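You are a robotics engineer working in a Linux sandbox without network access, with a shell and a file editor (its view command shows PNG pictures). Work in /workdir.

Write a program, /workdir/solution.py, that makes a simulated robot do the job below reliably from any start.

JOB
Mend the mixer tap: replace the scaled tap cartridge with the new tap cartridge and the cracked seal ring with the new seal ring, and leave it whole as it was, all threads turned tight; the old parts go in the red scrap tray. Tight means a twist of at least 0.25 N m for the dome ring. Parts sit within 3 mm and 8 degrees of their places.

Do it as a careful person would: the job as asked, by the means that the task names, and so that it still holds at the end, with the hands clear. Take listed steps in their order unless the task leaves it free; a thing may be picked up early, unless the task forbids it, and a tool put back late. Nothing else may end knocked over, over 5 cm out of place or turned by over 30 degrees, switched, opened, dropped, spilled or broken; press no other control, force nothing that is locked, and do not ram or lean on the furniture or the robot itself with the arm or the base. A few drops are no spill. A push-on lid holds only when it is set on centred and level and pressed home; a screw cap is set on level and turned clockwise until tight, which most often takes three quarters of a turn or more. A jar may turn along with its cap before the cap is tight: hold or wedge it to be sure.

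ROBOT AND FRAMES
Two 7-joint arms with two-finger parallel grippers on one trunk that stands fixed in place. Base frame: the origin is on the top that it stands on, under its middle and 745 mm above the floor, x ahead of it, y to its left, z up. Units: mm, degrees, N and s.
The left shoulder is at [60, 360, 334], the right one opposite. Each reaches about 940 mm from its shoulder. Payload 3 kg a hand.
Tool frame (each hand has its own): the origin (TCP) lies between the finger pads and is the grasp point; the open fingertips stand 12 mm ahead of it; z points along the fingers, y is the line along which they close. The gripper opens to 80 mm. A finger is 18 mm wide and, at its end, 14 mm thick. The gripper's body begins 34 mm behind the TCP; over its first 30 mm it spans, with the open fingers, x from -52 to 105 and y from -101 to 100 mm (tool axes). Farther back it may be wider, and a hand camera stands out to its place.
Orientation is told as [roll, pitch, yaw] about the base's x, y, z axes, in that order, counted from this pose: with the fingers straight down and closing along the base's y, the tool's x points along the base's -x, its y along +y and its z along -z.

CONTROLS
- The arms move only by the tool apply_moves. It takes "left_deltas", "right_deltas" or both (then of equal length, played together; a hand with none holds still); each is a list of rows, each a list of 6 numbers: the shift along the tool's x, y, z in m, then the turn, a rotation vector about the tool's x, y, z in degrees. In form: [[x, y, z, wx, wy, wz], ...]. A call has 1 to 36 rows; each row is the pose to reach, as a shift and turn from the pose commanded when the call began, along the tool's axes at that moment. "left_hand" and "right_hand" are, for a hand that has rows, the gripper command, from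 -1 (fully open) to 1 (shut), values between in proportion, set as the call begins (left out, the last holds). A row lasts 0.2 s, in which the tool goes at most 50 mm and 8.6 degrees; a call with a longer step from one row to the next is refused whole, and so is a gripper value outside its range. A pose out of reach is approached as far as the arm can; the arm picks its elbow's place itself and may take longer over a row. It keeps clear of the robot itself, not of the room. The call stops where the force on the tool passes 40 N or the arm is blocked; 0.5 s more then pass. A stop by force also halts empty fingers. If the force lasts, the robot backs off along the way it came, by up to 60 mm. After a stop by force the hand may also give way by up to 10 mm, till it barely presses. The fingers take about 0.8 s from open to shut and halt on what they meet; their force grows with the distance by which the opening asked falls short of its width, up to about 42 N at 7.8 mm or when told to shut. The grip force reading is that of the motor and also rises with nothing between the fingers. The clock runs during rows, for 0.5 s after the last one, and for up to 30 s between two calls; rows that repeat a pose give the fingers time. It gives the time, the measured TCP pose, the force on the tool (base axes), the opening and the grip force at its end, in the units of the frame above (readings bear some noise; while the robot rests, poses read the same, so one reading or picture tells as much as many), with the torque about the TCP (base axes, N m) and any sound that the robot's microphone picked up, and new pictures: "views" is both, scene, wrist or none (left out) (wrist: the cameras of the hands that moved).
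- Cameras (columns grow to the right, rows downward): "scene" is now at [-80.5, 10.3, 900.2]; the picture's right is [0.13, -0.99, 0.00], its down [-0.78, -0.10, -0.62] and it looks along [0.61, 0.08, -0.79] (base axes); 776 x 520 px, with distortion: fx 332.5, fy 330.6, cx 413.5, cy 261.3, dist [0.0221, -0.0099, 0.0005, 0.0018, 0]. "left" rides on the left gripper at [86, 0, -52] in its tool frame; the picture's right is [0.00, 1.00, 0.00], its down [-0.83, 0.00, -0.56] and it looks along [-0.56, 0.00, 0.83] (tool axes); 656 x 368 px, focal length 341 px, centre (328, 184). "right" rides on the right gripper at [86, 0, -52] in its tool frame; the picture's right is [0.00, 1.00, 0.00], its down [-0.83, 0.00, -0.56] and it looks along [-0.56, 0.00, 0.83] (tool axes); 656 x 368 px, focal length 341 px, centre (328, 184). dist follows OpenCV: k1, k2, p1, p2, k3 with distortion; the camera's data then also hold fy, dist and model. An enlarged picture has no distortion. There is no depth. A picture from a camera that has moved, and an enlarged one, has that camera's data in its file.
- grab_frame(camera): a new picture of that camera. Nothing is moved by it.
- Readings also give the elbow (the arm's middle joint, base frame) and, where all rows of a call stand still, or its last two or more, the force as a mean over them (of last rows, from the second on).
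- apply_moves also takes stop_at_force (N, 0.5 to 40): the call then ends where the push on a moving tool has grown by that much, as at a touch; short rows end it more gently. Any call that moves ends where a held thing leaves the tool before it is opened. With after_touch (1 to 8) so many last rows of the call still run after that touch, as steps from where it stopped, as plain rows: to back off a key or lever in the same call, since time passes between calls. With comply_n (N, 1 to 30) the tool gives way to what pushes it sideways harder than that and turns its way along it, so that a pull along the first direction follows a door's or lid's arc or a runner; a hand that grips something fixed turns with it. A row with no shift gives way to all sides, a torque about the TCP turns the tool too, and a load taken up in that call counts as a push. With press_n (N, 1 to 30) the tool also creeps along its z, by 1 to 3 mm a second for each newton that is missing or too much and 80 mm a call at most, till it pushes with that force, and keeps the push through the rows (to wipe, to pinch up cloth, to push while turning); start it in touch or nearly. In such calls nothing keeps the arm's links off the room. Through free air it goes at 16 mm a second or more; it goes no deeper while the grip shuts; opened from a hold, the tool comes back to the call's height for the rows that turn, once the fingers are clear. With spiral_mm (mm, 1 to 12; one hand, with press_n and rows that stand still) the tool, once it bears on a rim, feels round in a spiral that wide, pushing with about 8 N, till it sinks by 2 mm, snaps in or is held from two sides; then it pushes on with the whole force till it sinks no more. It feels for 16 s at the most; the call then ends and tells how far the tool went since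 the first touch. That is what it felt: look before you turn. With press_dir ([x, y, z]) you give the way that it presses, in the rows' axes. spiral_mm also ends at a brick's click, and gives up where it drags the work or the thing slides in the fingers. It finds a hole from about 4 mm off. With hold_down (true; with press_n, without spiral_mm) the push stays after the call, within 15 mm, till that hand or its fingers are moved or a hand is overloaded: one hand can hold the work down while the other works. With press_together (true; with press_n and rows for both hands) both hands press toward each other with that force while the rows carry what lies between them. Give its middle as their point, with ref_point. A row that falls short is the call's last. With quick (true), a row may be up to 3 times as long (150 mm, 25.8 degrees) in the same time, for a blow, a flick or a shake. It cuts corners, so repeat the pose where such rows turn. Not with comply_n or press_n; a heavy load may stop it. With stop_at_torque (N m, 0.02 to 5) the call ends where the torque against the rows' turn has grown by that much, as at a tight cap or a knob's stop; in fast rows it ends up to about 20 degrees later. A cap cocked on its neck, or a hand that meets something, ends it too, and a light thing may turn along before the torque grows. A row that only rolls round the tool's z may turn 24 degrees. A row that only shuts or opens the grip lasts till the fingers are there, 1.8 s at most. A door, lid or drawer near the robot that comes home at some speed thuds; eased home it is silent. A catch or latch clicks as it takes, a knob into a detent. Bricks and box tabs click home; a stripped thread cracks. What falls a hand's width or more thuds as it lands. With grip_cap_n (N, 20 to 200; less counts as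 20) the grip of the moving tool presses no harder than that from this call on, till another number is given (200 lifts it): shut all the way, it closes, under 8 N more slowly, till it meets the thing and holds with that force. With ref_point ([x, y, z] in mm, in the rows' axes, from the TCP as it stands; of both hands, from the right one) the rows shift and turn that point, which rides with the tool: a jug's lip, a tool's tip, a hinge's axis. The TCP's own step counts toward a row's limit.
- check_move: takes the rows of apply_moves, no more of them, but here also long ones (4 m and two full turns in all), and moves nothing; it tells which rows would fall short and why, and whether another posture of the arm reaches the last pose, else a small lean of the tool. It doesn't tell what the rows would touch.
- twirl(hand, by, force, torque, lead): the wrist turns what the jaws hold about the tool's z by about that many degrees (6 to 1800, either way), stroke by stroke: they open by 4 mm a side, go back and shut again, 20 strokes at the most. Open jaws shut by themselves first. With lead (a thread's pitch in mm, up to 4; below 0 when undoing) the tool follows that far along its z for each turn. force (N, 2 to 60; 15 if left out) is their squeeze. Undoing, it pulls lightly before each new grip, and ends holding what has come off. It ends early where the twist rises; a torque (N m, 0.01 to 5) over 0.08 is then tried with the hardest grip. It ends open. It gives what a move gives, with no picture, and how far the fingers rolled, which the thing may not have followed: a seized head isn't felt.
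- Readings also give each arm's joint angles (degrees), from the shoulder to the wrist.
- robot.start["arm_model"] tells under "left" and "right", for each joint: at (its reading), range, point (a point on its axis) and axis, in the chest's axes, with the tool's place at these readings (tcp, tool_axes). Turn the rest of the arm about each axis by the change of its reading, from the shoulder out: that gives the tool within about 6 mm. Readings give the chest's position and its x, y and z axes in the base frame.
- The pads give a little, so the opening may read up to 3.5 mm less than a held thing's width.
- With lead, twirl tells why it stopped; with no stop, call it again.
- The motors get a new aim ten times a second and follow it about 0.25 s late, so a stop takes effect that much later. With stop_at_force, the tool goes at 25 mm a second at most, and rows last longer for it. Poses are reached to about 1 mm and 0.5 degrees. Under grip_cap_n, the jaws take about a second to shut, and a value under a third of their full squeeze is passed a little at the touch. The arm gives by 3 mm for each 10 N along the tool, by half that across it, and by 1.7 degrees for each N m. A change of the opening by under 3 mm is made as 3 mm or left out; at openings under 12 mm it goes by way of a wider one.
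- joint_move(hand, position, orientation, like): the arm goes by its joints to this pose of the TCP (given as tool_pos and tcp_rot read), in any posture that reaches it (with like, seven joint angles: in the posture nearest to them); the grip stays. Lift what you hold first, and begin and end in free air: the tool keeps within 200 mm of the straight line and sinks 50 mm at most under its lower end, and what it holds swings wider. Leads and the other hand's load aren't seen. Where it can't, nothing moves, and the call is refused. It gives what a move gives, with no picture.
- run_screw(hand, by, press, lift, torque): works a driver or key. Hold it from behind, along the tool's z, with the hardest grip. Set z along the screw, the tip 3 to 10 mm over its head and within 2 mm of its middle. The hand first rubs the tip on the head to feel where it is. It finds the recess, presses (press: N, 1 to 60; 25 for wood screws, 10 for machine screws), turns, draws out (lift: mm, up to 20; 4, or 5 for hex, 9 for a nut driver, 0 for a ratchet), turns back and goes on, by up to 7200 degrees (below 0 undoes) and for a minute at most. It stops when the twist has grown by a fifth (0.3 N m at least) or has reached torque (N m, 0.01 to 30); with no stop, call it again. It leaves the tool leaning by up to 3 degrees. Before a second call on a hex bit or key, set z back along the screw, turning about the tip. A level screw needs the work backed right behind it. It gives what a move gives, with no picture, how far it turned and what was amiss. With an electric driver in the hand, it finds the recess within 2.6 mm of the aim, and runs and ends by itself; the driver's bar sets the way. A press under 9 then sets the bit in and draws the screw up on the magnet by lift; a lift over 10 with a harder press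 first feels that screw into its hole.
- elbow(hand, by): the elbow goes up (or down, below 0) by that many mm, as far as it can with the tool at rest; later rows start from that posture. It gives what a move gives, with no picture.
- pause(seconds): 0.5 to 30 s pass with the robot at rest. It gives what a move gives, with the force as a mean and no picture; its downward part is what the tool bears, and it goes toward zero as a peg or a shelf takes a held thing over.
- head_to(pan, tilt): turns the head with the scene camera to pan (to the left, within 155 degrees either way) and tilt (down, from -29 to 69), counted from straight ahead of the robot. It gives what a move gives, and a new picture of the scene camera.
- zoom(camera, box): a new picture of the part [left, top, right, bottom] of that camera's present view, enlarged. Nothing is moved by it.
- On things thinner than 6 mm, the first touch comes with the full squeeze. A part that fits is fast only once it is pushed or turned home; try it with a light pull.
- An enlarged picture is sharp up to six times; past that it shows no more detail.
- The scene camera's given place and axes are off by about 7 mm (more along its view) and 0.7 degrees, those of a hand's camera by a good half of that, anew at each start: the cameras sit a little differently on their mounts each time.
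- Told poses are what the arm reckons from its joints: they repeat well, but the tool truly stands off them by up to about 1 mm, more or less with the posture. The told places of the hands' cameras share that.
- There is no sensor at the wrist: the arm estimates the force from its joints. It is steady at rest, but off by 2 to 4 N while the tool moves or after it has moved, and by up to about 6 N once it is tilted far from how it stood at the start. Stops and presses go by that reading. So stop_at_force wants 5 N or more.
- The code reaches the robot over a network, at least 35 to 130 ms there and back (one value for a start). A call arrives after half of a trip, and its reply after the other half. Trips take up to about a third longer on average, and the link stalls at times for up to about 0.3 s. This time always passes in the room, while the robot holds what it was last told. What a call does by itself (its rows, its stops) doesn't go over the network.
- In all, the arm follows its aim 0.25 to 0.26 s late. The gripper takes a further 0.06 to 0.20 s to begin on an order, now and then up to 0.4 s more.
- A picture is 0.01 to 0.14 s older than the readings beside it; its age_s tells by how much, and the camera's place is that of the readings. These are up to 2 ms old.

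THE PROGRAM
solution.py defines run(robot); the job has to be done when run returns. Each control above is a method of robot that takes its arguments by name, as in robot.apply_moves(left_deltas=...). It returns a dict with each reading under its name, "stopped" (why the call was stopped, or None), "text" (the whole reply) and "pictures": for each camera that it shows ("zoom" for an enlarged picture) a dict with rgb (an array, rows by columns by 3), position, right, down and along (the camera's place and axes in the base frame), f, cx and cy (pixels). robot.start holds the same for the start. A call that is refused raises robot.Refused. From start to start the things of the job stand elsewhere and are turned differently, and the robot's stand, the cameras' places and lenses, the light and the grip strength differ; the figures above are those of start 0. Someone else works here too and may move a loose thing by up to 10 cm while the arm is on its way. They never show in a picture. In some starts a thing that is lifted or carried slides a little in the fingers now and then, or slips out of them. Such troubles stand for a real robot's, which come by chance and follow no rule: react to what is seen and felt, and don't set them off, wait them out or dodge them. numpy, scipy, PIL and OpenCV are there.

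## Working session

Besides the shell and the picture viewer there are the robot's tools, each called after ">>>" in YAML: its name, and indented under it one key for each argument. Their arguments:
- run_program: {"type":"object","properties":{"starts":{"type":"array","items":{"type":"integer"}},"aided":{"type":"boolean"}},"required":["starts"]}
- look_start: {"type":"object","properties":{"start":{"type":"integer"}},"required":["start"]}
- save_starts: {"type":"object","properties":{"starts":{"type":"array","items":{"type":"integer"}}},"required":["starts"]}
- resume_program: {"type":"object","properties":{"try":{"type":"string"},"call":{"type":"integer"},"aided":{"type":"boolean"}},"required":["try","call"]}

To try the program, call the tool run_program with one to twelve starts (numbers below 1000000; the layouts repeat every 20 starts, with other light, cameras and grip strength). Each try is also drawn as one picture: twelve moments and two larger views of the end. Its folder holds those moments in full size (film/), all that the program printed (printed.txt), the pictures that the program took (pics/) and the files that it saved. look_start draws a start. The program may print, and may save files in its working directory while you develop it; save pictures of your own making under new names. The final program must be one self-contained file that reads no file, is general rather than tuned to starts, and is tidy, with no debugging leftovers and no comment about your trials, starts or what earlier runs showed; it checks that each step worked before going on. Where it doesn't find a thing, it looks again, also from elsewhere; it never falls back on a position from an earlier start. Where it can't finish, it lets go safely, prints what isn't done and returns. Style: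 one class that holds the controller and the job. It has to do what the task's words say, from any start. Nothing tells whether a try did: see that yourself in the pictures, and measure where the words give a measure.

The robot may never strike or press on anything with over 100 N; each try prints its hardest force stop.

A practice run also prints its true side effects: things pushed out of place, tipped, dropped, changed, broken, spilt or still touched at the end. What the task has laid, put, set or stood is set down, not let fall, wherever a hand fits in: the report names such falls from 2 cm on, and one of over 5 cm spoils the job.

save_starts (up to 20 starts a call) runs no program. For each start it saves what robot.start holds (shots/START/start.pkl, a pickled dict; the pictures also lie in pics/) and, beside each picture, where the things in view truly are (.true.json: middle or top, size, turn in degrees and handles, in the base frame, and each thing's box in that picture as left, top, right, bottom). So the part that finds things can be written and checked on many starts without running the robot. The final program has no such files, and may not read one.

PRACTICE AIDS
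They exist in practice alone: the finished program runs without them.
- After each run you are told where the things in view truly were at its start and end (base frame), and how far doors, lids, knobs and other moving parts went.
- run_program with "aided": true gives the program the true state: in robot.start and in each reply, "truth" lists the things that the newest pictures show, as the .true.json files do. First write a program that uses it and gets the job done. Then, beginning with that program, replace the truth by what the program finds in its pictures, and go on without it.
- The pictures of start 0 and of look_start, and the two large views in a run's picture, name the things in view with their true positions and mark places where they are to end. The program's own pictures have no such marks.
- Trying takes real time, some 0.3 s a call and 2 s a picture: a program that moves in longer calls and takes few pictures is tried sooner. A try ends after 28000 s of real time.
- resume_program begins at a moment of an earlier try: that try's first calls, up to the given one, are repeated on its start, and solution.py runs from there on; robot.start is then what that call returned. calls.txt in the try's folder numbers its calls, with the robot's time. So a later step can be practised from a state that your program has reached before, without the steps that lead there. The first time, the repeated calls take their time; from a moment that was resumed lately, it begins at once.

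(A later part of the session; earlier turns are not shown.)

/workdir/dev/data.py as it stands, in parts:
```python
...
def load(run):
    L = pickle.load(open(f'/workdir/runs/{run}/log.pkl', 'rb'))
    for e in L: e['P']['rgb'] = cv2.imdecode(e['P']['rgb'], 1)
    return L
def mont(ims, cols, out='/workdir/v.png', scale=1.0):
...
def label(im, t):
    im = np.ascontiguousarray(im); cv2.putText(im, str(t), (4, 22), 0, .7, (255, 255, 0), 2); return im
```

View /workdir/v.png

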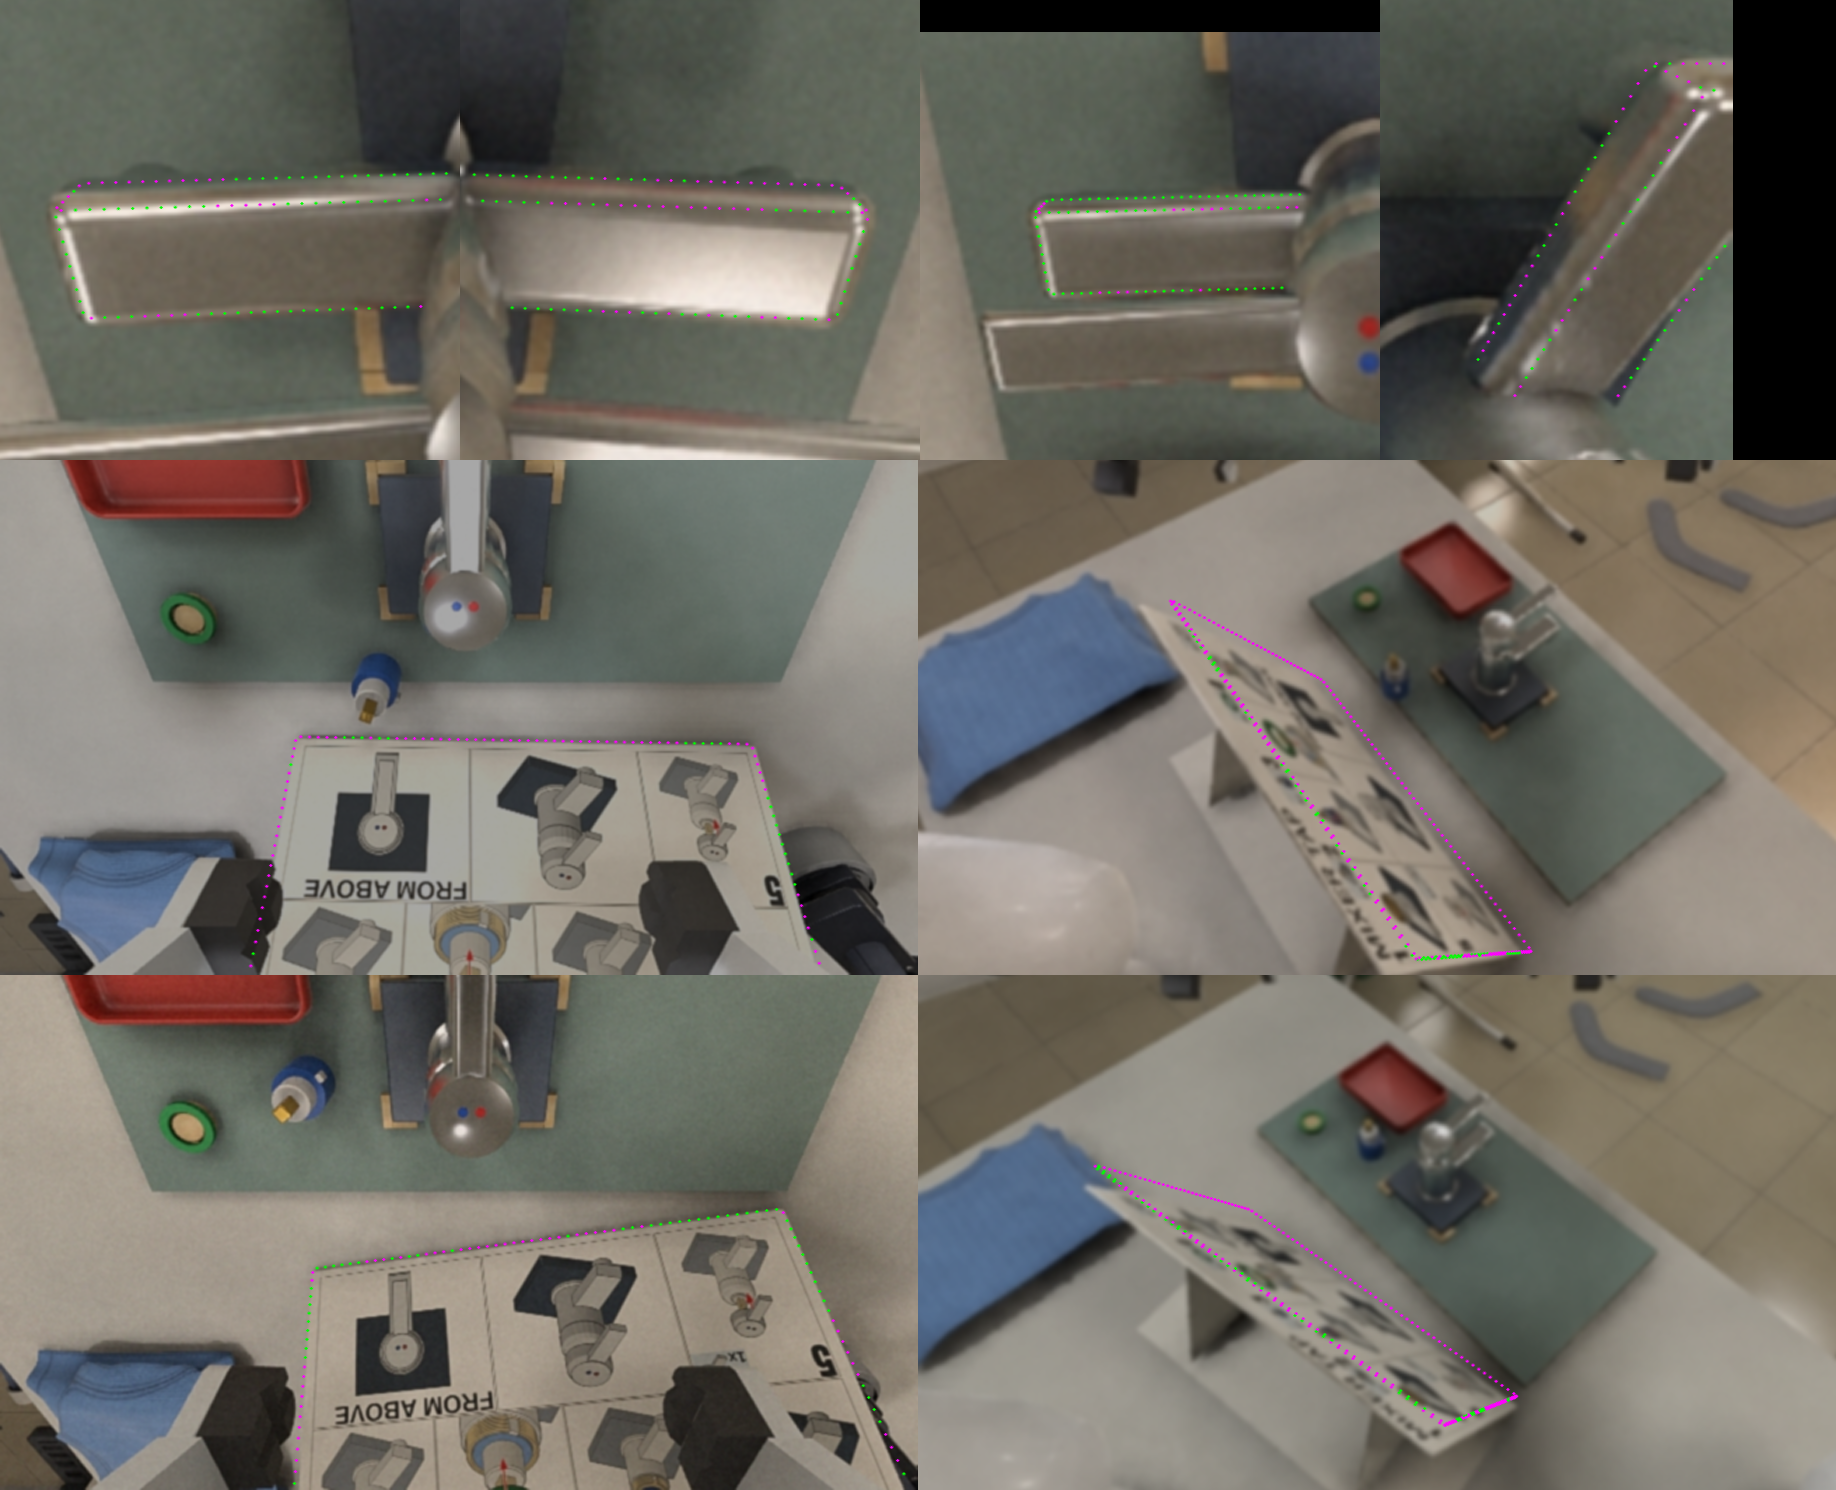

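```bash
cd /workdir; ls; ls src dev; cat src/a_geometry.py; cat src/b_vision.py; nproc; free -g
```

```text
dev
m_scene.png
pics
runs
shots
solution.py
src
start0
v.png
v2.png
dev:
base.py
cal.pkl
data.py
e1.py
e10.py
e2.py
e3.py
e4.py
e5.py
e6.py
e7.py
e8.py
e9.py
g1.py
g2.py
g3.py
g4.py
g5.py
g6.py
g7.py
geo.py
lay.py
lib.py
mont.py

src:
a_geometry.py
b_vision.py
from types import SimpleNamespace

import cv2
import numpy as np
from scipy.ndimage import map_coordinates
from scipy.spatial import ConvexHull
from scipy.spatial.transform import Rotation

UP = np.array([0.0, 0.0, 1.0])


# ---------------------------------------------------------------- frames

def turn(axis, degrees):
    return Rotation.from_euler(axis, degrees, degrees=True).as_matrix()


def frame(position=(0, 0, 0), yaw=0.0, lean=np.eye(3)):
    """A 4 x 4 pose: leant first, then turned about the vertical."""
    pose = np.eye(4)
    pose[:3, :3], pose[:3, 3] = turn("z", yaw) @ lean, position
    return pose


def moved(pose, points):
    return np.asarray(points, float) @ pose[:3, :3].T + pose[:3, 3]


def nudged(pose, step):
    """The pose shifted by step[:3] and turned about its origin by the rotation vector step[3:]."""
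    out = pose.copy()
    out[:3, :3] = Rotation.from_rotvec(step[3:], degrees=True).as_matrix() @ pose[:3, :3]
    out[:3, 3] += step[:3]
    return out


def bearing(vector):
    return float(np.degrees(np.arctan2(vector[1], vector[0])))


def wrapped(degrees):
    return (degrees + 180.0) % 360.0 - 180.0


def at_height(point, z):
    return np.array([point[0], point[1], z], float)


def apart(a, b):
    """The level distance between two points."""
    return float(np.hypot(a[0] - b[0], a[1] - b[1]))


# ---------------------------------------------------------------- shapes

def solid(corners, tone=None, spacing=2.5):
    """A convex solid: its faces, and points along its edges with the two faces that meet there.

    Its tone is the mix of red, green and blue in which it outshines what lies around it.
    A solid without a tone is not looked for; it only hides things and stands in the way.
    """
    corners = np.asarray(corners, float)
    hull = ConvexHull(corners)
    normals, rows = hull.equations[:, :3], []
    for face, (ends, others) in enumerate(zip(hull.simplices, hull.neighbors)):
        for k, other in enumerate(others):
            if other > face and normals[face] @ normals[other] < 0.99999:
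                start, span = corners[ends[k - 1]], corners[ends[k - 2]] - corners[ends[k - 1]]
                length = np.linalg.norm(span)
                count = max(1, round(length / spacing))
                rows += [[start + span * (i + 0.5) / count, span / length, normals[face], normals[other]]
                         for i in range(count)]
    points, tangents, first, second = np.array(rows).transpose(1, 0, 2)
    return SimpleNamespace(planes=np.unique(hull.equations.round(6), axis=0), corners=corners, tone=tone,
                           points=points, tangents=tangents, first=first, second=second)


def box(xs, ys, zs, tone=None, spacing=2.5):
    return solid([(x, y, z) for x in xs for y in ys for z in zs], tone, spacing)


def lathe(profile, tone=None, centre=(0, 0), sides=40):
    """A round solid from (radius, height) pairs."""
    angles = np.arange(sides) * 2 * np.pi / sides
    return solid([(centre[0] + r * np.cos(a), centre[1] + r * np.sin(a), z)
                  for r, z in profile for a in angles], tone)


# ---------------------------------------------------------------- seeing

def project(view, points):
    local = (points - view.pose[:3, 3]) @ view.pose[:3, :3]
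    return view.centre + view.f * local[..., :2] / np.maximum(local[..., 2:], 1.0)


def make_view(picture, mount=None):
    """A picture with its camera's pose, put right by the camera's measured mounting error."""
    told = np.eye(4)
    told[:3] = np.column_stack([picture[key] for key in ("right", "down", "along", "position")])
    rgb = picture["rgb"].astype(np.float32)
    return SimpleNamespace(rgb=cv2.GaussianBlur(rgb / rgb.mean(), (0, 0), 0.8), told=told,
                           pose=told if mount is None else told @ mount, f=picture["f"],
                           centre=np.array([picture["cx"], picture["cy"]]) - 0.5, screens=[], slopes={})


def hidden(points, eye, solids, pose):
    """Tells which of the points these solids hide from the eye."""
    back = np.linalg.inv(pose)
    points, eye = moved(back, points), moved(back, eye)
    result = np.zeros(len(points), bool)
    for shape in solids:
        near = points @ shape.planes[:, :3].T + shape.planes[:, 3] + 0.3
        far = shape.planes[:, :3] @ eye + shape.planes[:, 3] + 0.3
        share = near / np.where(near == far, 1e-9, near - far)
        enters = np.where(near > 0, np.where(far > 0, 2.0, share), 0.0).max(axis=1)
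        leaves = np.where((near <= 0) & (far > 0), share, 1.0).min(axis=1)
        result |= enters < leaves
    return result


def outline(solids, pose, view):
    """The edges that the view should show: points in the thing's frame, outward normals, tones."""
    eye = moved(np.linalg.inv(pose), view.pose[:3, 3])
    found = []
    for shape in solids:
        if shape.tone is None:
            continue
        rays = eye - shape.points
        first, second = (shape.first * rays).sum(1) > 0, (shape.second * rays).sum(1) > 0
        keep = first != second
        if not any(shape.tone):
            keep |= first & second & ((shape.first * shape.second).sum(1) < 0.6)
        outward = np.cross(shape.tangents, rays)
        outward *= np.where((outward * (shape.first + shape.second)).sum(1) < 0, -1, 1)[:, None]
        found.append(np.stack([shape.points, shape.tangents, outward / np.linalg.norm(outward, axis=1)[:, None],
                               np.broadcast_to(shape.tone, rays.shape)], 1)[keep])
    points, tangents, outward, tones = np.concatenate(found).transpose(1, 0, 2)
    world = moved(pose, points)
    pixels = project(view, world)
    along = project(view, moved(pose, points + 0.1 * tangents)) - pixels
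    normals = along[:, ::-1] * [1, -1] / (np.linalg.norm(along, axis=1)[:, None] + 1e-9)
    normals *= np.sign(((project(view, moved(pose, points + 0.1 * outward)) - pixels) * normals).sum(1))[:, None]
    keep = ((pixels > 2) & (pixels < np.array(view.rgb.shape[1::-1]) - 3)).all(1)
    for screen, place in [(solids, pose)] + view.screens:
        keep[keep] = ~hidden(world[keep], view.pose[:3, 3], screen, place)
    return points[keep], normals[keep], tones[keep]


def edge_offsets(view, pixels, normals, tones, reach):
    """How far along each normal the picture's edge lies, and how clear that edge is (0 to 1)."""
    steps = np.arange(-reach - 1, reach + 1.01, 0.5)
    spots = pixels[:, None] + steps[:, None] * normals[:, None]
    colours = np.stack([map_coordinates(view.rgb[..., c], [spots[..., 1], spots[..., 0]], order=1, mode="nearest")
                        for c in range(3)], -1)
    fall = colours[:, :-2] - colours[:, 2:]
    strength = np.where(tones.any(1)[:, None], (fall * tones[:, None]).sum(-1), 0.4 * np.linalg.norm(fall, axis=-1))
    before, here, after = strength[:, :-2], strength[:, 1:-1], strength[:, 2:]
    clear = np.where((here >= before) & (here > after) & (here > 0), here ** 2 / (here ** 2 + 0.025 ** 2), 0)
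    best = (clear * np.sqrt(np.abs(here)) * np.exp(-(steps[2:-2] / reach) ** 2)).argmax(1)
    pick = np.arange(len(pixels)), best
    bend = np.minimum(before[pick] - 2 * here[pick] + after[pick], -1e-9)
    return steps[2:-2][best] + np.clip(0.25 * (before[pick] - after[pick]) / bend, -0.25, 0.25), clear[pick]


def fit(solids, pose, views, slack, reaches=(8, 5, 3, 2, 2), mount_slack=None):
    """Draws a thing's pose onto its edges in the views; gives the pose and the share of edges found.

    slack tells how far each of the six pose values is likely to be off. With mount_slack,
    the mounting error that the views' camera has in all of them is fitted too.
    """
    slack = np.r_[slack, np.zeros(6) if mount_slack is None else mount_slack]
    free, values, start = np.flatnonzero(slack), np.zeros(12), [view.pose for view in views]

    def seen(values, outlines):
        placed = nudged(pose, values[:6])
        for view, camera in zip(views, start):
            view.pose = camera @ nudged(np.eye(4), values[6:])
        return [project(view, moved(placed, lines[0])) for view, lines in zip(views, outlines)]

    for reach in reaches:
        outlines = [outline(solids, nudged(pose, values[:6]), view) for view in views]
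        normals = np.concatenate([lines[1] for lines in outlines])
        if len(normals) < 12:
            return pose, 0.0
        pixels = seen(values, outlines)
        offsets, clear = np.concatenate([edge_offsets(view, spots, *lines[1:], reach) for view, spots, lines
                                         in zip(views, pixels, outlines) if len(spots)], axis=1)
        pull = np.column_stack([((np.concatenate(seen(values + 0.01 * np.eye(12)[k], outlines))
                                  - np.concatenate(pixels)) * normals).sum(1) / 0.01 for k in free])
        step, stiffness = np.zeros(len(free)), 4.0 / slack[free] ** 2
        for spread in np.geomspace(reach, 0.2 * reach, 6):
            weights = clear / (1 + ((offsets - pull @ step) / spread) ** 2) ** 2
            step = np.linalg.solve(pull.T * weights @ pull + np.diag(stiffness),
                                   pull.T * weights @ offsets - stiffness * values[free])
        values[free] += step
        seen(values, outlines)
    return nudged(pose, values[:6]), float(np.mean(clear * (np.abs(offsets - pull @ step) < 1.0)))
2
               total        used        free      shared  buff/cache   available
Mem:               3           0           3           0           0           3
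Swap:              0           0           0
```

```bash
cd /workdir/dev; cat data.py lib.py g3.py base.py; cat e10.py
```

```text
import pickle, cv2, numpy as np, glob
def load(run):
    L = pickle.load(open(f'/workdir/runs/{run}/log.pkl', 'rb'))
    for e in L: e['P']['rgb'] = cv2.imdecode(e['P']['rgb'], 1)
    return L
def mont(ims, cols, out='/workdir/v.png', scale=1.0):
    h = max(i.shape[0] for i in ims); w = max(i.shape[1] for i in ims)
    rows = (len(ims) + cols - 1)//cols
    M = np.zeros((rows*h, cols*w, 3), np.uint8)
    for k, i in enumerate(ims):
        if i.ndim == 2: i = np.dstack([i]*3)
        M[k//cols*h:k//cols*h+i.shape[0], k%cols*w:k%cols*w+i.shape[1]] = i
    if scale != 1: M = cv2.resize(M, None, fx=scale, fy=scale, interpolation=cv2.INTER_AREA if scale < 1 else cv2.INTER_CUBIC)
    cv2.imwrite(out, M[..., ::-1])
import json
def pics(run):
    out = []
    for f in sorted(glob.glob(f'/workdir/runs/{run}/pics/*.png')):
        try: P = json.load(open(f[:-4] + '.json'))
        except FileNotFoundError: continue
        P = {k: np.array(v) if isinstance(v, list) else v for k, v in P.items()}; P['rgb'] = cv2.imread(f)[..., ::-1].copy(); P['name'] = f.split('/')[-1][:-4]; out.append(P)
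    return out
def label(im, t):
    im = np.ascontiguousarray(im); cv2.putText(im, str(t), (4, 22), 0, .7, (255, 255, 0), 2); return im
import glob, sys
from data import *
def src(*names):
    return ''.join(open(f).read() for f in sorted(glob.glob('/workdir/src/*.py')) if f.split('/')[-1][0] in names[0])
def draw(view, things, rgb=None, k=2, crop=None):
    im = cv2.resize(np.clip(view.rgb*115, 0, 255).astype(np.uint8) if rgb is None else rgb, None, fx=k, fy=k, interpolation=cv2.INTER_CUBIC)
    allp = []
    for solids, pose in things:
        pts, n, t = outline(solids, pose, view)
        if not len(pts): continue
        px = project(view, moved(pose, pts)); off, cl = edge_offsets(view, px, n, t, 2); allp.append(px)
        for p, o, c in zip(px, off, cl):
            q = ((p + .5)*k - .5); cv2.circle(im, (int(q[0]*16), int(q[1]*16)), 14, (0, 255, 0) if abs(o) < 1 and c > .5 else (255, 0, 255), -1, cv2.LINE_AA, 4)
    if crop and not allp: return im[:2*crop, :2*crop].copy()
    if crop and allp:
        c = (np.concatenate(allp).mean(0)*k).astype(int); im = cv2.copyMakeBorder(im, crop, crop, crop, crop, 0)[c[1]:c[1]+2*crop, c[0]:c[0]+2*crop]
    return np.ascontiguousarray(im)
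exec(open('lib.py').read()); exec(src('ab')); exec(open('geo.py').read())
import pickle
WOOD=(.5,.1,-.6); DARK=(-.1,-.7,.6); GREENISH=(-.9,.6,.1); SHINE=(.3,.3,.3); ANY=(0,0,0); BLUE=(-.5,-.2,.6); RED=(.6,-.4,-.2); GREEN=(-.6,.7,-.3)
BASE=[box((-259.8,259.8),(-139.8,110),(11.9,12),GREENISH,6), box((-54.9,54.9),(-44.9,44.9),(12,26.9),DARK)]
for a in (-1,1):
    for b in (-1,1):
        BASE+= [box((a*62.7,a*55.6),(b*52.7,b*27.5),(18.1,18.6),WOOD,2), box((a*56.5,a*37.5),(b*52.7,b*45.6),(18.1,18.6),WOOD,2)]
BASE+=[lathe([(27.15,32),(27.15,32.5)],SHINE), lathe([(24.5,20),(24.5,110),(23,138)]), box((-13,13),(-98,0),(55,90)), box((-11,11),(-88,0),(125,147))]
if __name__=='__main__':
    out={}
    for s in (0,1,3,5,7,8,10,11,12,13,14,19):
        L=load(f'024_start{s}'); T=L[-1]['truth']; mounts={}
        for h in ('left','right'):
            V=[make_view(e['P']) for e in L if e['tag'][:3] in('tap','hig') and e['cam']==h]
            if not V: continue
            pose=frame(np.array(T['mixer tap board']['centre'])*[1,1,0]+[-10.6,10.6,0],45)
            pose,sc=fit(BASE,pose,V,[5,5,0,0,0,2],(20,12,8,5,3,2,2),[4,4,5,.5,.5,.5])
            mounts[h]=np.linalg.inv(V[0].told)@V[0].pose
            print(s,h,round(sc,2),pose[:2,3].round(2))
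        out[s]=dict(tap=pose,T=T,views={(e['cam'],e['tag']):(e['P'],mounts[e['cam']]) for e in L[1:] if e['tag']!='zoom225'},mounts=mounts)
    pickle.dump(out,open('cal.pkl','wb'))
import numpy as np, cv2
from scipy.spatial.transform import Rotation as Rot
from PIL import Image
R0 = np.diag([-1.0, 1.0, -1.0])
def ori(roll, pitch, yaw):
    return Rot.from_euler('xyz', [roll, pitch, yaw], degrees=True).as_matrix() @ R0
def rpy(R):
    return Rot.from_matrix(R @ R0).as_euler('xyz', degrees=True)
CAM_P = np.array([86., 0, -52]); CAM_A = np.array([-0.5605, 0, 0.8282])
class B:
    def __init__(s, robot):
        s.r = robot; s.last = robot.start; s.T = {}
        if "left_tool_pos" not in s.last: s.last = {**s.last, **robot.pause(seconds=0.5)}
        s.cmd = {h: (np.array(s.last[h+'_tool_pos'], float), ori(*s.last[h+'_tcp_rot'])) for h in ('left', 'right')}
        s.note(robot.start)
    def note(s, o):
        s.last = {**s.last, 'heard': None, **o}
        tr = o.get('truth')
        if tr:
            for t in (tr['things'] if isinstance(tr, dict) else tr): s.T[t['name']] = t
        return o
    def pose(s, h):
        return np.array(s.last[h+'_tool_pos'], float), ori(*s.last[h+'_tcp_rot'])
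    def show(s, h, tag=''):
        o = s.last
        print(tag, 't', o['clock'], 'p', o[h+'_tool_pos'], 'yaw', o[h+'_tcp_rot'][2], 'F', o[h+'_wrist_force'], 'w', o[h+'_grip_width'], 'g', o[h+'_grip_force'], o.get('heard') or '')
    def go(s, h, p=None, R=None, grip=None, step=40., ang=8., hold=0, **kw):
        p0, Ra = s.cmd[h]
        p = p0 if p is None else np.array(p, float); R = Ra if R is None else R
        d = Ra.T @ (p - p0); w = Rot.from_matrix(Ra.T @ R).as_rotvec(degrees=True)
        n = int(max(1, np.ceil(np.linalg.norm(d)/step), np.ceil(np.linalg.norm(w)/ang)))
        rows = [list(np.r_[d*k/n/1000, w*k/n]) for k in range(1, n+1)]
        rows += [rows[-1]]*hold
        a = {h+'_deltas': [[float(v) for v in r] for r in rows]}
        if grip is not None: a[h+'_hand'] = float(1 - grip/40.)
        o = s.note(s.r.apply_moves(**a, **kw))
        if o['stopped']: print('   STOP', o['clock'], o['stopped'][:90])
        if o['stopped'] or any(k in kw for k in ('press_n', 'comply_n')): s.cmd[h] = s.pose(h)
        else: s.cmd[h] = (p, R)
        return o
    def sync(s, h): s.cmd[h] = s.pose(h)
    def look_at(s, h, target, dist, R):
        p = np.array(target, float) - R @ (CAM_P + CAM_A*dist)
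        return s.go(h, p, R)
    def pic(s, cam, name):
        o = s.note(s.r.grab_frame(camera=cam)); P = o['pictures'][cam]
        Image.fromarray(P['rgb']).save(name+'.png'); return P
    def zoom(s, cam, box, name):
        o = s.note(s.r.zoom(camera=cam, box=[int(b) for b in box])); P = o['pictures']['zoom']
        Image.fromarray(P['rgb']).save(name+'.png'); return P
    def zoom_at(s, h, X, half, name):
        p, R = s.pose(h); c = p + R @ CAM_P; a = R @ CAM_A; r = R[:, 1]; d = np.cross(a, r)
        v = np.array(X, float) - c; z = v @ a; u = 328 + 341*(v@r)/z; w = 184 + 341*(v@d)/z; k = 341*half/z
        return s.zoom(h, [max(0,u-k), max(0,w-k), min(656,u+k), min(368,w+k)], name)
def tilted(yaw, tilt):
    "tool heading yaw; the fingers lean forward (away from the camera side) by tilt"
    return Rot.from_euler('z', yaw, degrees=True).as_matrix() @ ori(0, -tilt, 0)
def settle(b, h, p, R, tol=0.25, n=3):
    for k in range(n):
        q, Q = b.pose(h)
        e = np.array(p) - q; w = Rot.from_matrix(R @ Q.T)
        if np.linalg.norm(e) < tol and np.degrees(w.magnitude()) < 0.2: break
        c, C = b.cmd[h]
        b.go(h, c + e, w.as_matrix() @ C, hold=1)
        print('   settle', np.round(e, 2), '->', np.round(np.array(p) - b.pose(h)[0], 2))
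def tr(b, *names):
    for n in names: print('   TRUE', n, {k: b.T.get(n, {}).get(k) for k in ('centre', 'yaw', 'tilt')})
BX = np.array([1, 1, 0])/np.sqrt(2); BY = np.array([-1, 1, 0])/np.sqrt(2); Z = np.array([0, 0, 1.])
import pickle
def run(robot):
    b = B(robot); h = 'right'; log = []
    def snap(cam, tag):
        o = b.note(robot.grab_frame(camera=cam)); keep(o, cam, cam, tag)
    def keep(o, key, cam, tag):
        P = dict(o['pictures'][key]); P['rgb'] = cv2.imencode('.png', P['rgb'])[1]
        log.append(dict(tag=tag, cam=cam, P=P, truth=dict(b.T), pose=b.pose(cam) if cam != 'scene' else None, w=b.last.get(cam + '_grip_width')))
    T = b.T; A = np.array(T['mixer tap board']['centre']) * [1, 1, 0] + 15*BY
    keep(robot.start, 'scene', 'scene', 'start')
    b.go(h, A + 300*Z, tilted(45, 0), hold=1); snap(h, 'high45')
    b.go(h, A + 195*Z, tilted(-45, 0), hold=1); snap(h, 'tap-45')
    for y in (45, 135, 225):
        b.go(h, A + 195*Z, tilted(y, 0), hold=1); snap(h, f'tap{y}')
    keep(b.note(robot.zoom(camera=h, box=[164, 20, 492, 204])), 'zoom', h, 'zoom225')
    b.go(h, A + 300*Z, tilted(135, 0), hold=1); snap(h, 'high135')
    C = np.array(T['tap cartridge']['centre']) * [1, 1, 0]; S = np.array(T['seal ring']['centre']) * [1, 1, 0]; Y = np.array(T['scrap tray']['centre']) * [1, 1, 0]
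    b.go(h, Y + 190*Z, tilted(135, 0), hold=1); snap(h, 'tray')
    b.go(h, S + 130*Z, tilted(135, 0), hold=1); snap(h, 'seal')
    if T['tap cartridge']['tilt'] < 10:
        b.go(h, S + 200*Z); b.go(h, C + 190*Z, tilted(135, 0), hold=1); snap(h, 'cart135')
        b.go(h, C + 190*Z, tilted(225, 0), hold=1); snap(h, 'cart225')
    else:
        b.go(h, S + 250*Z); b.go(h, [560, -250, 330], tilted(90, 0)); h = 'left'
        b.go(h, C + 300*Z, tilted(-90, 0), hold=1)
        for y in (-135, -45):
            b.go(h, C + 130*Z, tilted(y, 0), hold=1); snap(h, f'lying{y}')
        b.go(h, C + 300*Z)
        for y in (-45, -135, -225):
            b.go(h, A + 215*Z, tilted(y, 0), hold=1); snap(h, f'tap{y}')
    pickle.dump(log, open('log.pkl', 'wb'))
```

```bash
cd /workdir/dev; cat g7.py; cat e9.py; ls ../runs | head -80; cat ../shots/0/pics/*scene*.true.json | head -120
```

```text
__name__='x'; exec(open('g3.py').read())
C=pickle.load(open('cal.pkl','rb')); Z6=np.zeros(6)
def V(S,*tags): return [make_view(*S['views']['right',k]) for k in tags if ('right',k) in S['views']]
def body(g): return [lathe([(24.5,32),(24.5,138)]),solid([(a*g['w'],y,z+t) for a in(-1,1) for y,z in((-20,g['h0']),(-g['l'],g['h1'])) for t in(0,-g['t'])],ANY)]
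g=dict(w=12,h0=68,h1=74,l=97,t=14)
sets=[dict(pose=S['tap'],views=V(S,'tap45','tap225','high45','tray')) for s,S in C.items() if s not in (7,11,12)]
joint(body,g,list(g),sets,[.1,.1,0,0,0,.1],Z6,(8,5,3,2,2))
ims=[draw(v,[(body(g),sets[1]['pose'])],k=3,crop=230) for v in sets[1]['views']]
def leaf(g): return [solid([(a*210,y+t*.89,z-t*.45) for a in(-1,1) for y,z in((-g['y0'],g['z0']),(g['y1'],265)) for t in(0,2)],ANY,8)]
g=dict(y0=96,y1=39,z0=2)
mont(ims,4,'/tmp/a.png'); ims=[]
for s in (0,1,8,13):
    S=C[s]; t=S['T']['mixer tap leaflet']; p=frame(at_height(t['centre'],0),t['yaw'])
    ims.append(draw(V(S,'high135')[0],[(leaf(g),p)],k=1.4))
    P=load(f'024_start{s}')[0]['P']; ims.append(draw(make_view(P),[(leaf(g),p)],k=2.5)[500:1015+150,500:1418][:515])
mont(ims,2,'/tmp/b.png')
a=cv2.imread('/tmp/a.png'); b=cv2.imread('/tmp/b.png')[:1030]; cv2.imwrite('/workdir/v.png',np.vstack([a[:,:1836],b[:,:1836]]))
def run(robot):
    b = B(robot); h = 'right'
    go = lambda *a, **k: b.go(h, *a, **k)
    def st(tag):
        o = b.last
        print(tag, o['clock'], 'p', o[h+'_tool_pos'], 'F', o[h+'_wrist_force'], 'w', o[h+'_grip_width'], o.get('heard') or '', b.T['tap lever']['centre'], b.T['tap lever']['yaw'], b.T['tap lever']['tilt'])
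    st('begin')
    n = 0
    for k in range(12):
        go(b.cmd[h][0] - 1.0*Z, step=1, hold=1, views='wrist'); st('push'); n += 1
        if b.last[h+'_wrist_force'][2] > 33: break
    go(b.cmd[h][0] + (n+3)*Z, step=2, hold=2, views='wrist'); st('relax')
    for k in range(3):
        go(b.cmd[h][0] + 1*Z, step=1, hold=2, views='wrist'); st('pull')
    go(b.cmd[h][0] - 3*Z, step=1, hold=2, views='wrist'); st('back')
    go(grip=70); go(b.cmd[h][0] + 60*Z); b.pic(h, 'l5'); st('end')
002_start0
003_start0
004_start0
005_start0
006_start0
007_start0
008_start0
009_start2
009_start4
010_start2
011_start2
012_start2
013_start2
014_start2
015_start2
016_start2
017_start2
018_start2
019_start2
020_start2
021_start2
022_start2
023_start2
024_start0
024_start1
024_start10
024_start11
024_start12
024_start13
024_start14
024_start19
024_start3
024_start5
024_start7
024_start8
{"time_s": 0.0, "things": [{"name": "tap cartridge", "centre": [479.0, 140.0, 46.0], "size": [35.0, 38.0, 68.0], "yaw": -72.0, "tilt": 0, "foot_top_z": [12.0, 80.0], "box": [385, 278, 396, 296]}, {"name": "seal ring", "centre": [612.0, 202.0, 23.0], "size": [37.0, 37.0, 6.0], "yaw": 45.0, "tilt": 0, "foot_top_z": [20.0, 26.0], "box": [374, 250, 385, 260]}, {"name": "dome ring", "centre": [502.0, 21.0, 98.0], "size": [49.0, 49.0, 24.0], "yaw": 45.0, "tilt": 0, "foot_top_z": [86.0, 110.0], "box": [423, 271, 440, 284]}, {"name": "tap lever", "centre": [525.0, -2.0, 131.0], "size": [45.0, 110.0, 32.0], "yaw": 45.0, "tilt": 0, "foot_top_z": [115.0, 147.0], "box": [424, 248, 457, 277]}, {"name": "red scrap tray", "top": [674.0, 90.0, 16.0], "size": [130.0, 90.0], "yaw": 45.0}, {"name": "tap body", "centre": [521.0, 2.0, 54.0], "size": [110.0, 143.0, 84.0], "yaw": 45.0, "tilt": 0, "foot_top_z": [12.0, 96.0], "box":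 [408, 261, 457, 308]}, {"name": "mixer tap board", "centre": [513.0, 11.0, 11.0], "size": [520.0, 250.0, 22.0], "yaw": 45.0, "tilt": 0, "foot_top_z": [0.0, 23.0], "box": [356, 224, 524, 378]}, {"name": "scrap tray", "centre": [674.0, 90.0, 25.0], "size": [140.0, 100.0, 25.0], "yaw": 45.0, "tilt": 0, "foot_top_z": [12.0, 37.0], "box": [393, 225, 438, 264]}, {"name": "mixer tap leaflet", "centre": [270.0, 176.0, 133.0], "size": [420.0, 193.0, 265.0], "yaw": 44.0, "tilt": 0, "foot_top_z": [0.0, 265.0], "box": [287, 258, 441, 448]}, {"name": "blue pyjama top", "centre": [421.0, 582.0, 39.0], "corners": [[253.0, 618.0, 14.0], [462.0, 411.0, 16.0], [609.0, 566.0, 2.0], [404.0, 769.0, 2.0]], "top_z": 56.0, "own_corners": [[609.0, 566.0, 2.0], [404.0, 769.0, 2.0], [387.0, 647.0, 47.0], [481.0, 546.0, 47.0]], "lies_open": 0.43, "neck": [491.0, 654.0, 47.0], "box": [188, 245, 305, 341]}]}
```

View /workdir/start0/pics/000_scene.png

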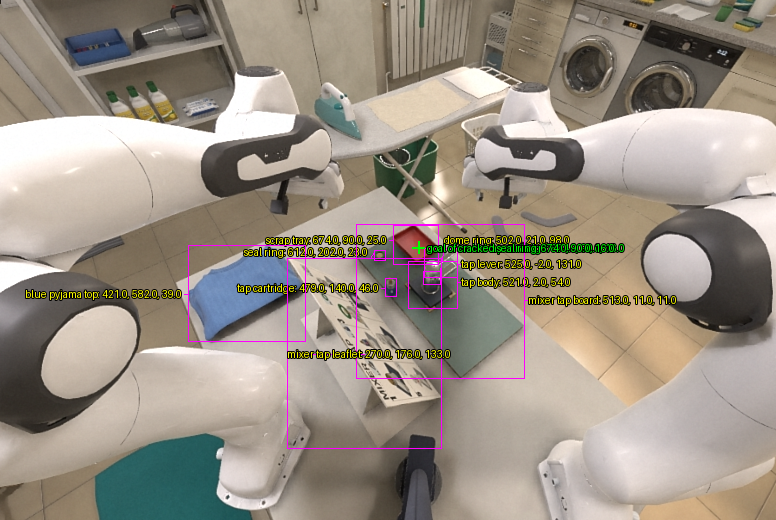

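```bash
cd /workdir/dev; cat > v1.py <<'E'
from data import *
ims=[]
for s in (0,7):
    L=load(f'024_start{s}')
    for e in L[1:]:
        if e['tag']!='zoom225': ims.append(label(e['P']['rgb'],f"{s} {e['cam']} {e['tag']}"))
mont(ims[:24],4,scale=0.75)
E
python3 v1.py
cat > v2.py <<'E'
from data import *
ims=[]
for s in range(20):
    S=pickle.load(open(f'/workdir/shots/{s}/start.pkl','rb'))
    ims.append(label(S['pictures']['scene']['rgb'].copy(),s))
    print(s, S['left_tool_pos'], S['right_tool_pos'], S['left_tcp_rot'], S['right_tcp_rot'], S['head pan, tilt'], np.round(S['pictures']['scene']['position']), S['pictures']['scene'].keys() if s==0 else '')
mont(ims,5,'/workdir/v2.png',scale=0.55)
E
python3 v2.py
```

```text
0 [474.7, 330.9, 366.2] [620.2, -132.4, 306.5] [0.0, 0.0, 0.0] [0.0, 0.1, 0.0] [7.4, 51.9] [-80.  10. 900.] dict_keys(['position', 'right', 'down', 'along', 'f', 'cx', 'cy', 'fy', 'dist', 'model', 'age_s', 'rgb'])
1 [505.0, 224.4, 397.4] [636.6, -136.0, 291.4] [0.0, 0.1, 0.0] [0.0, 0.0, 0.0] [-0.2, 52.9] [-81.  -0. 899.] 
2 [558.2, 363.1, 369.3] [505.0, -121.3, 357.5] [0.1, 0.0, -0.1] [0.0, 0.0, 0.0] [24.1, 46.4] [-82.  35. 908.] 
3 [523.1, 315.6, 306.3] [523.0, -145.7, 297.9] [0.1, 0.1, -0.1] [0.1, 0.0, 0.0] [11.1, 52.6] [-82.  15. 899.] 
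4 [481.3, 285.8, 309.3] [569.8, -121.1, 328.7] [0.0, 0.0, 0.0] [0.1, 0.0, -0.1] [3.6, 54.0] [-82.   5. 897.] 
5 [630.8, 284.0, 327.2] [558.8, -155.4, 349.5] [0.0, 0.1, 0.1] [0.0, 0.0, -0.1] [4.8, 54.1] [-82.   6. 897.] 
6 [483.5, 338.3, 336.2] [603.5, -190.3, 359.8] [0.0, 0.1, 0.1] [0.0, 0.0, 0.0] [-15.7, 58.0] [-90. -20. 892.] 
7 [457.0, 281.1, 349.4] [635.5, -155.1, 374.4] [0.0, 0.0, 0.0] [0.0, 0.1, 0.0] [5.7, 54.9] [-84.   8. 896.] 
8 [530.6, 270.5, 354.8] [668.4, -174.5, 394.7] [0.0, 0.1, 0.0] [0.0, 0.0, 0.0] [12.7, 55.9] [-84.  17. 891.] 
9 [531.3, 415.1, 322.5] [666.8, -46.7, 357.2] [0.0, 0.0, 0.0] [0.0, 0.0, -0.1] [9.3, 55.7] [-85.  12. 895.] 
10 [571.0, 377.4, 324.1] [544.9, -113.5, 354.2] [0.0, -0.1, 0.0] [0.0, 0.0, 0.0] [7.7, 54.2] [-83.  10. 897.] 
11 [605.0, 325.0, 368.8] [647.9, -223.3, 299.2] [0.0, 0.0, 0.0] [0.0, 0.0, 0.0] [2.8, 53.8] [-82.   4. 898.] 
12 [507.4, 326.7, 345.5] [499.5, -182.1, 353.9] [0.0, 0.0, 0.0] [0.0, 0.0, 0.1] [13.2, 52.5] [-82.  18. 899.] 
13 [528.6, 300.5, 332.2] [645.9, -218.4, 298.7] [0.0, 0.0, 0.0] [0.0, 0.0, 0.0] [18.6, 44.9] [-77.  28. 910.] 
14 [514.9, 432.3, 325.7] [564.1, -84.5, 366.3] [-0.1, -0.1, 0.1] [-0.1, 0.0, 0.0] [8.4, 54.4] [-83.  11. 897.] 
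15 [547.2, 370.6, 329.6] [532.1, -119.7, 373.4] [0.0, 0.0, 0.0] [0.0, 0.0, 0.0] [7.0, 51.9] [-80.  10. 900.] 
16 [578.1, 311.3, 301.2] [513.1, -170.3, 336.4] [0.0, 0.0, 0.0] [0.0, 0.0, 0.0] [-1.2, 54.7] [-83.  -2. 896.] 
17 [521.9, 332.8, 375.4] [575.8, -187.3, 364.6] [0.0, 0.0, 0.2] [0.0, 0.1, -0.1] [14.9, 57.6] [-89.  19. 892.] 
18 [526.1, 256.9, 385.4] [662.2, -154.7, 301.8] [0.0, 0.0, 0.0] [0.0, 0.0, 0.0] [9.0, 54.9] [-84.  12. 896.] 
19 [623.9, 312.2, 328.0] [495.0, -180.4, 376.7] [0.0, 0.0, -0.1] [0.1, 0.0, -0.1] [-1.8, 56.1] [-85.  -2. 894.] 
```

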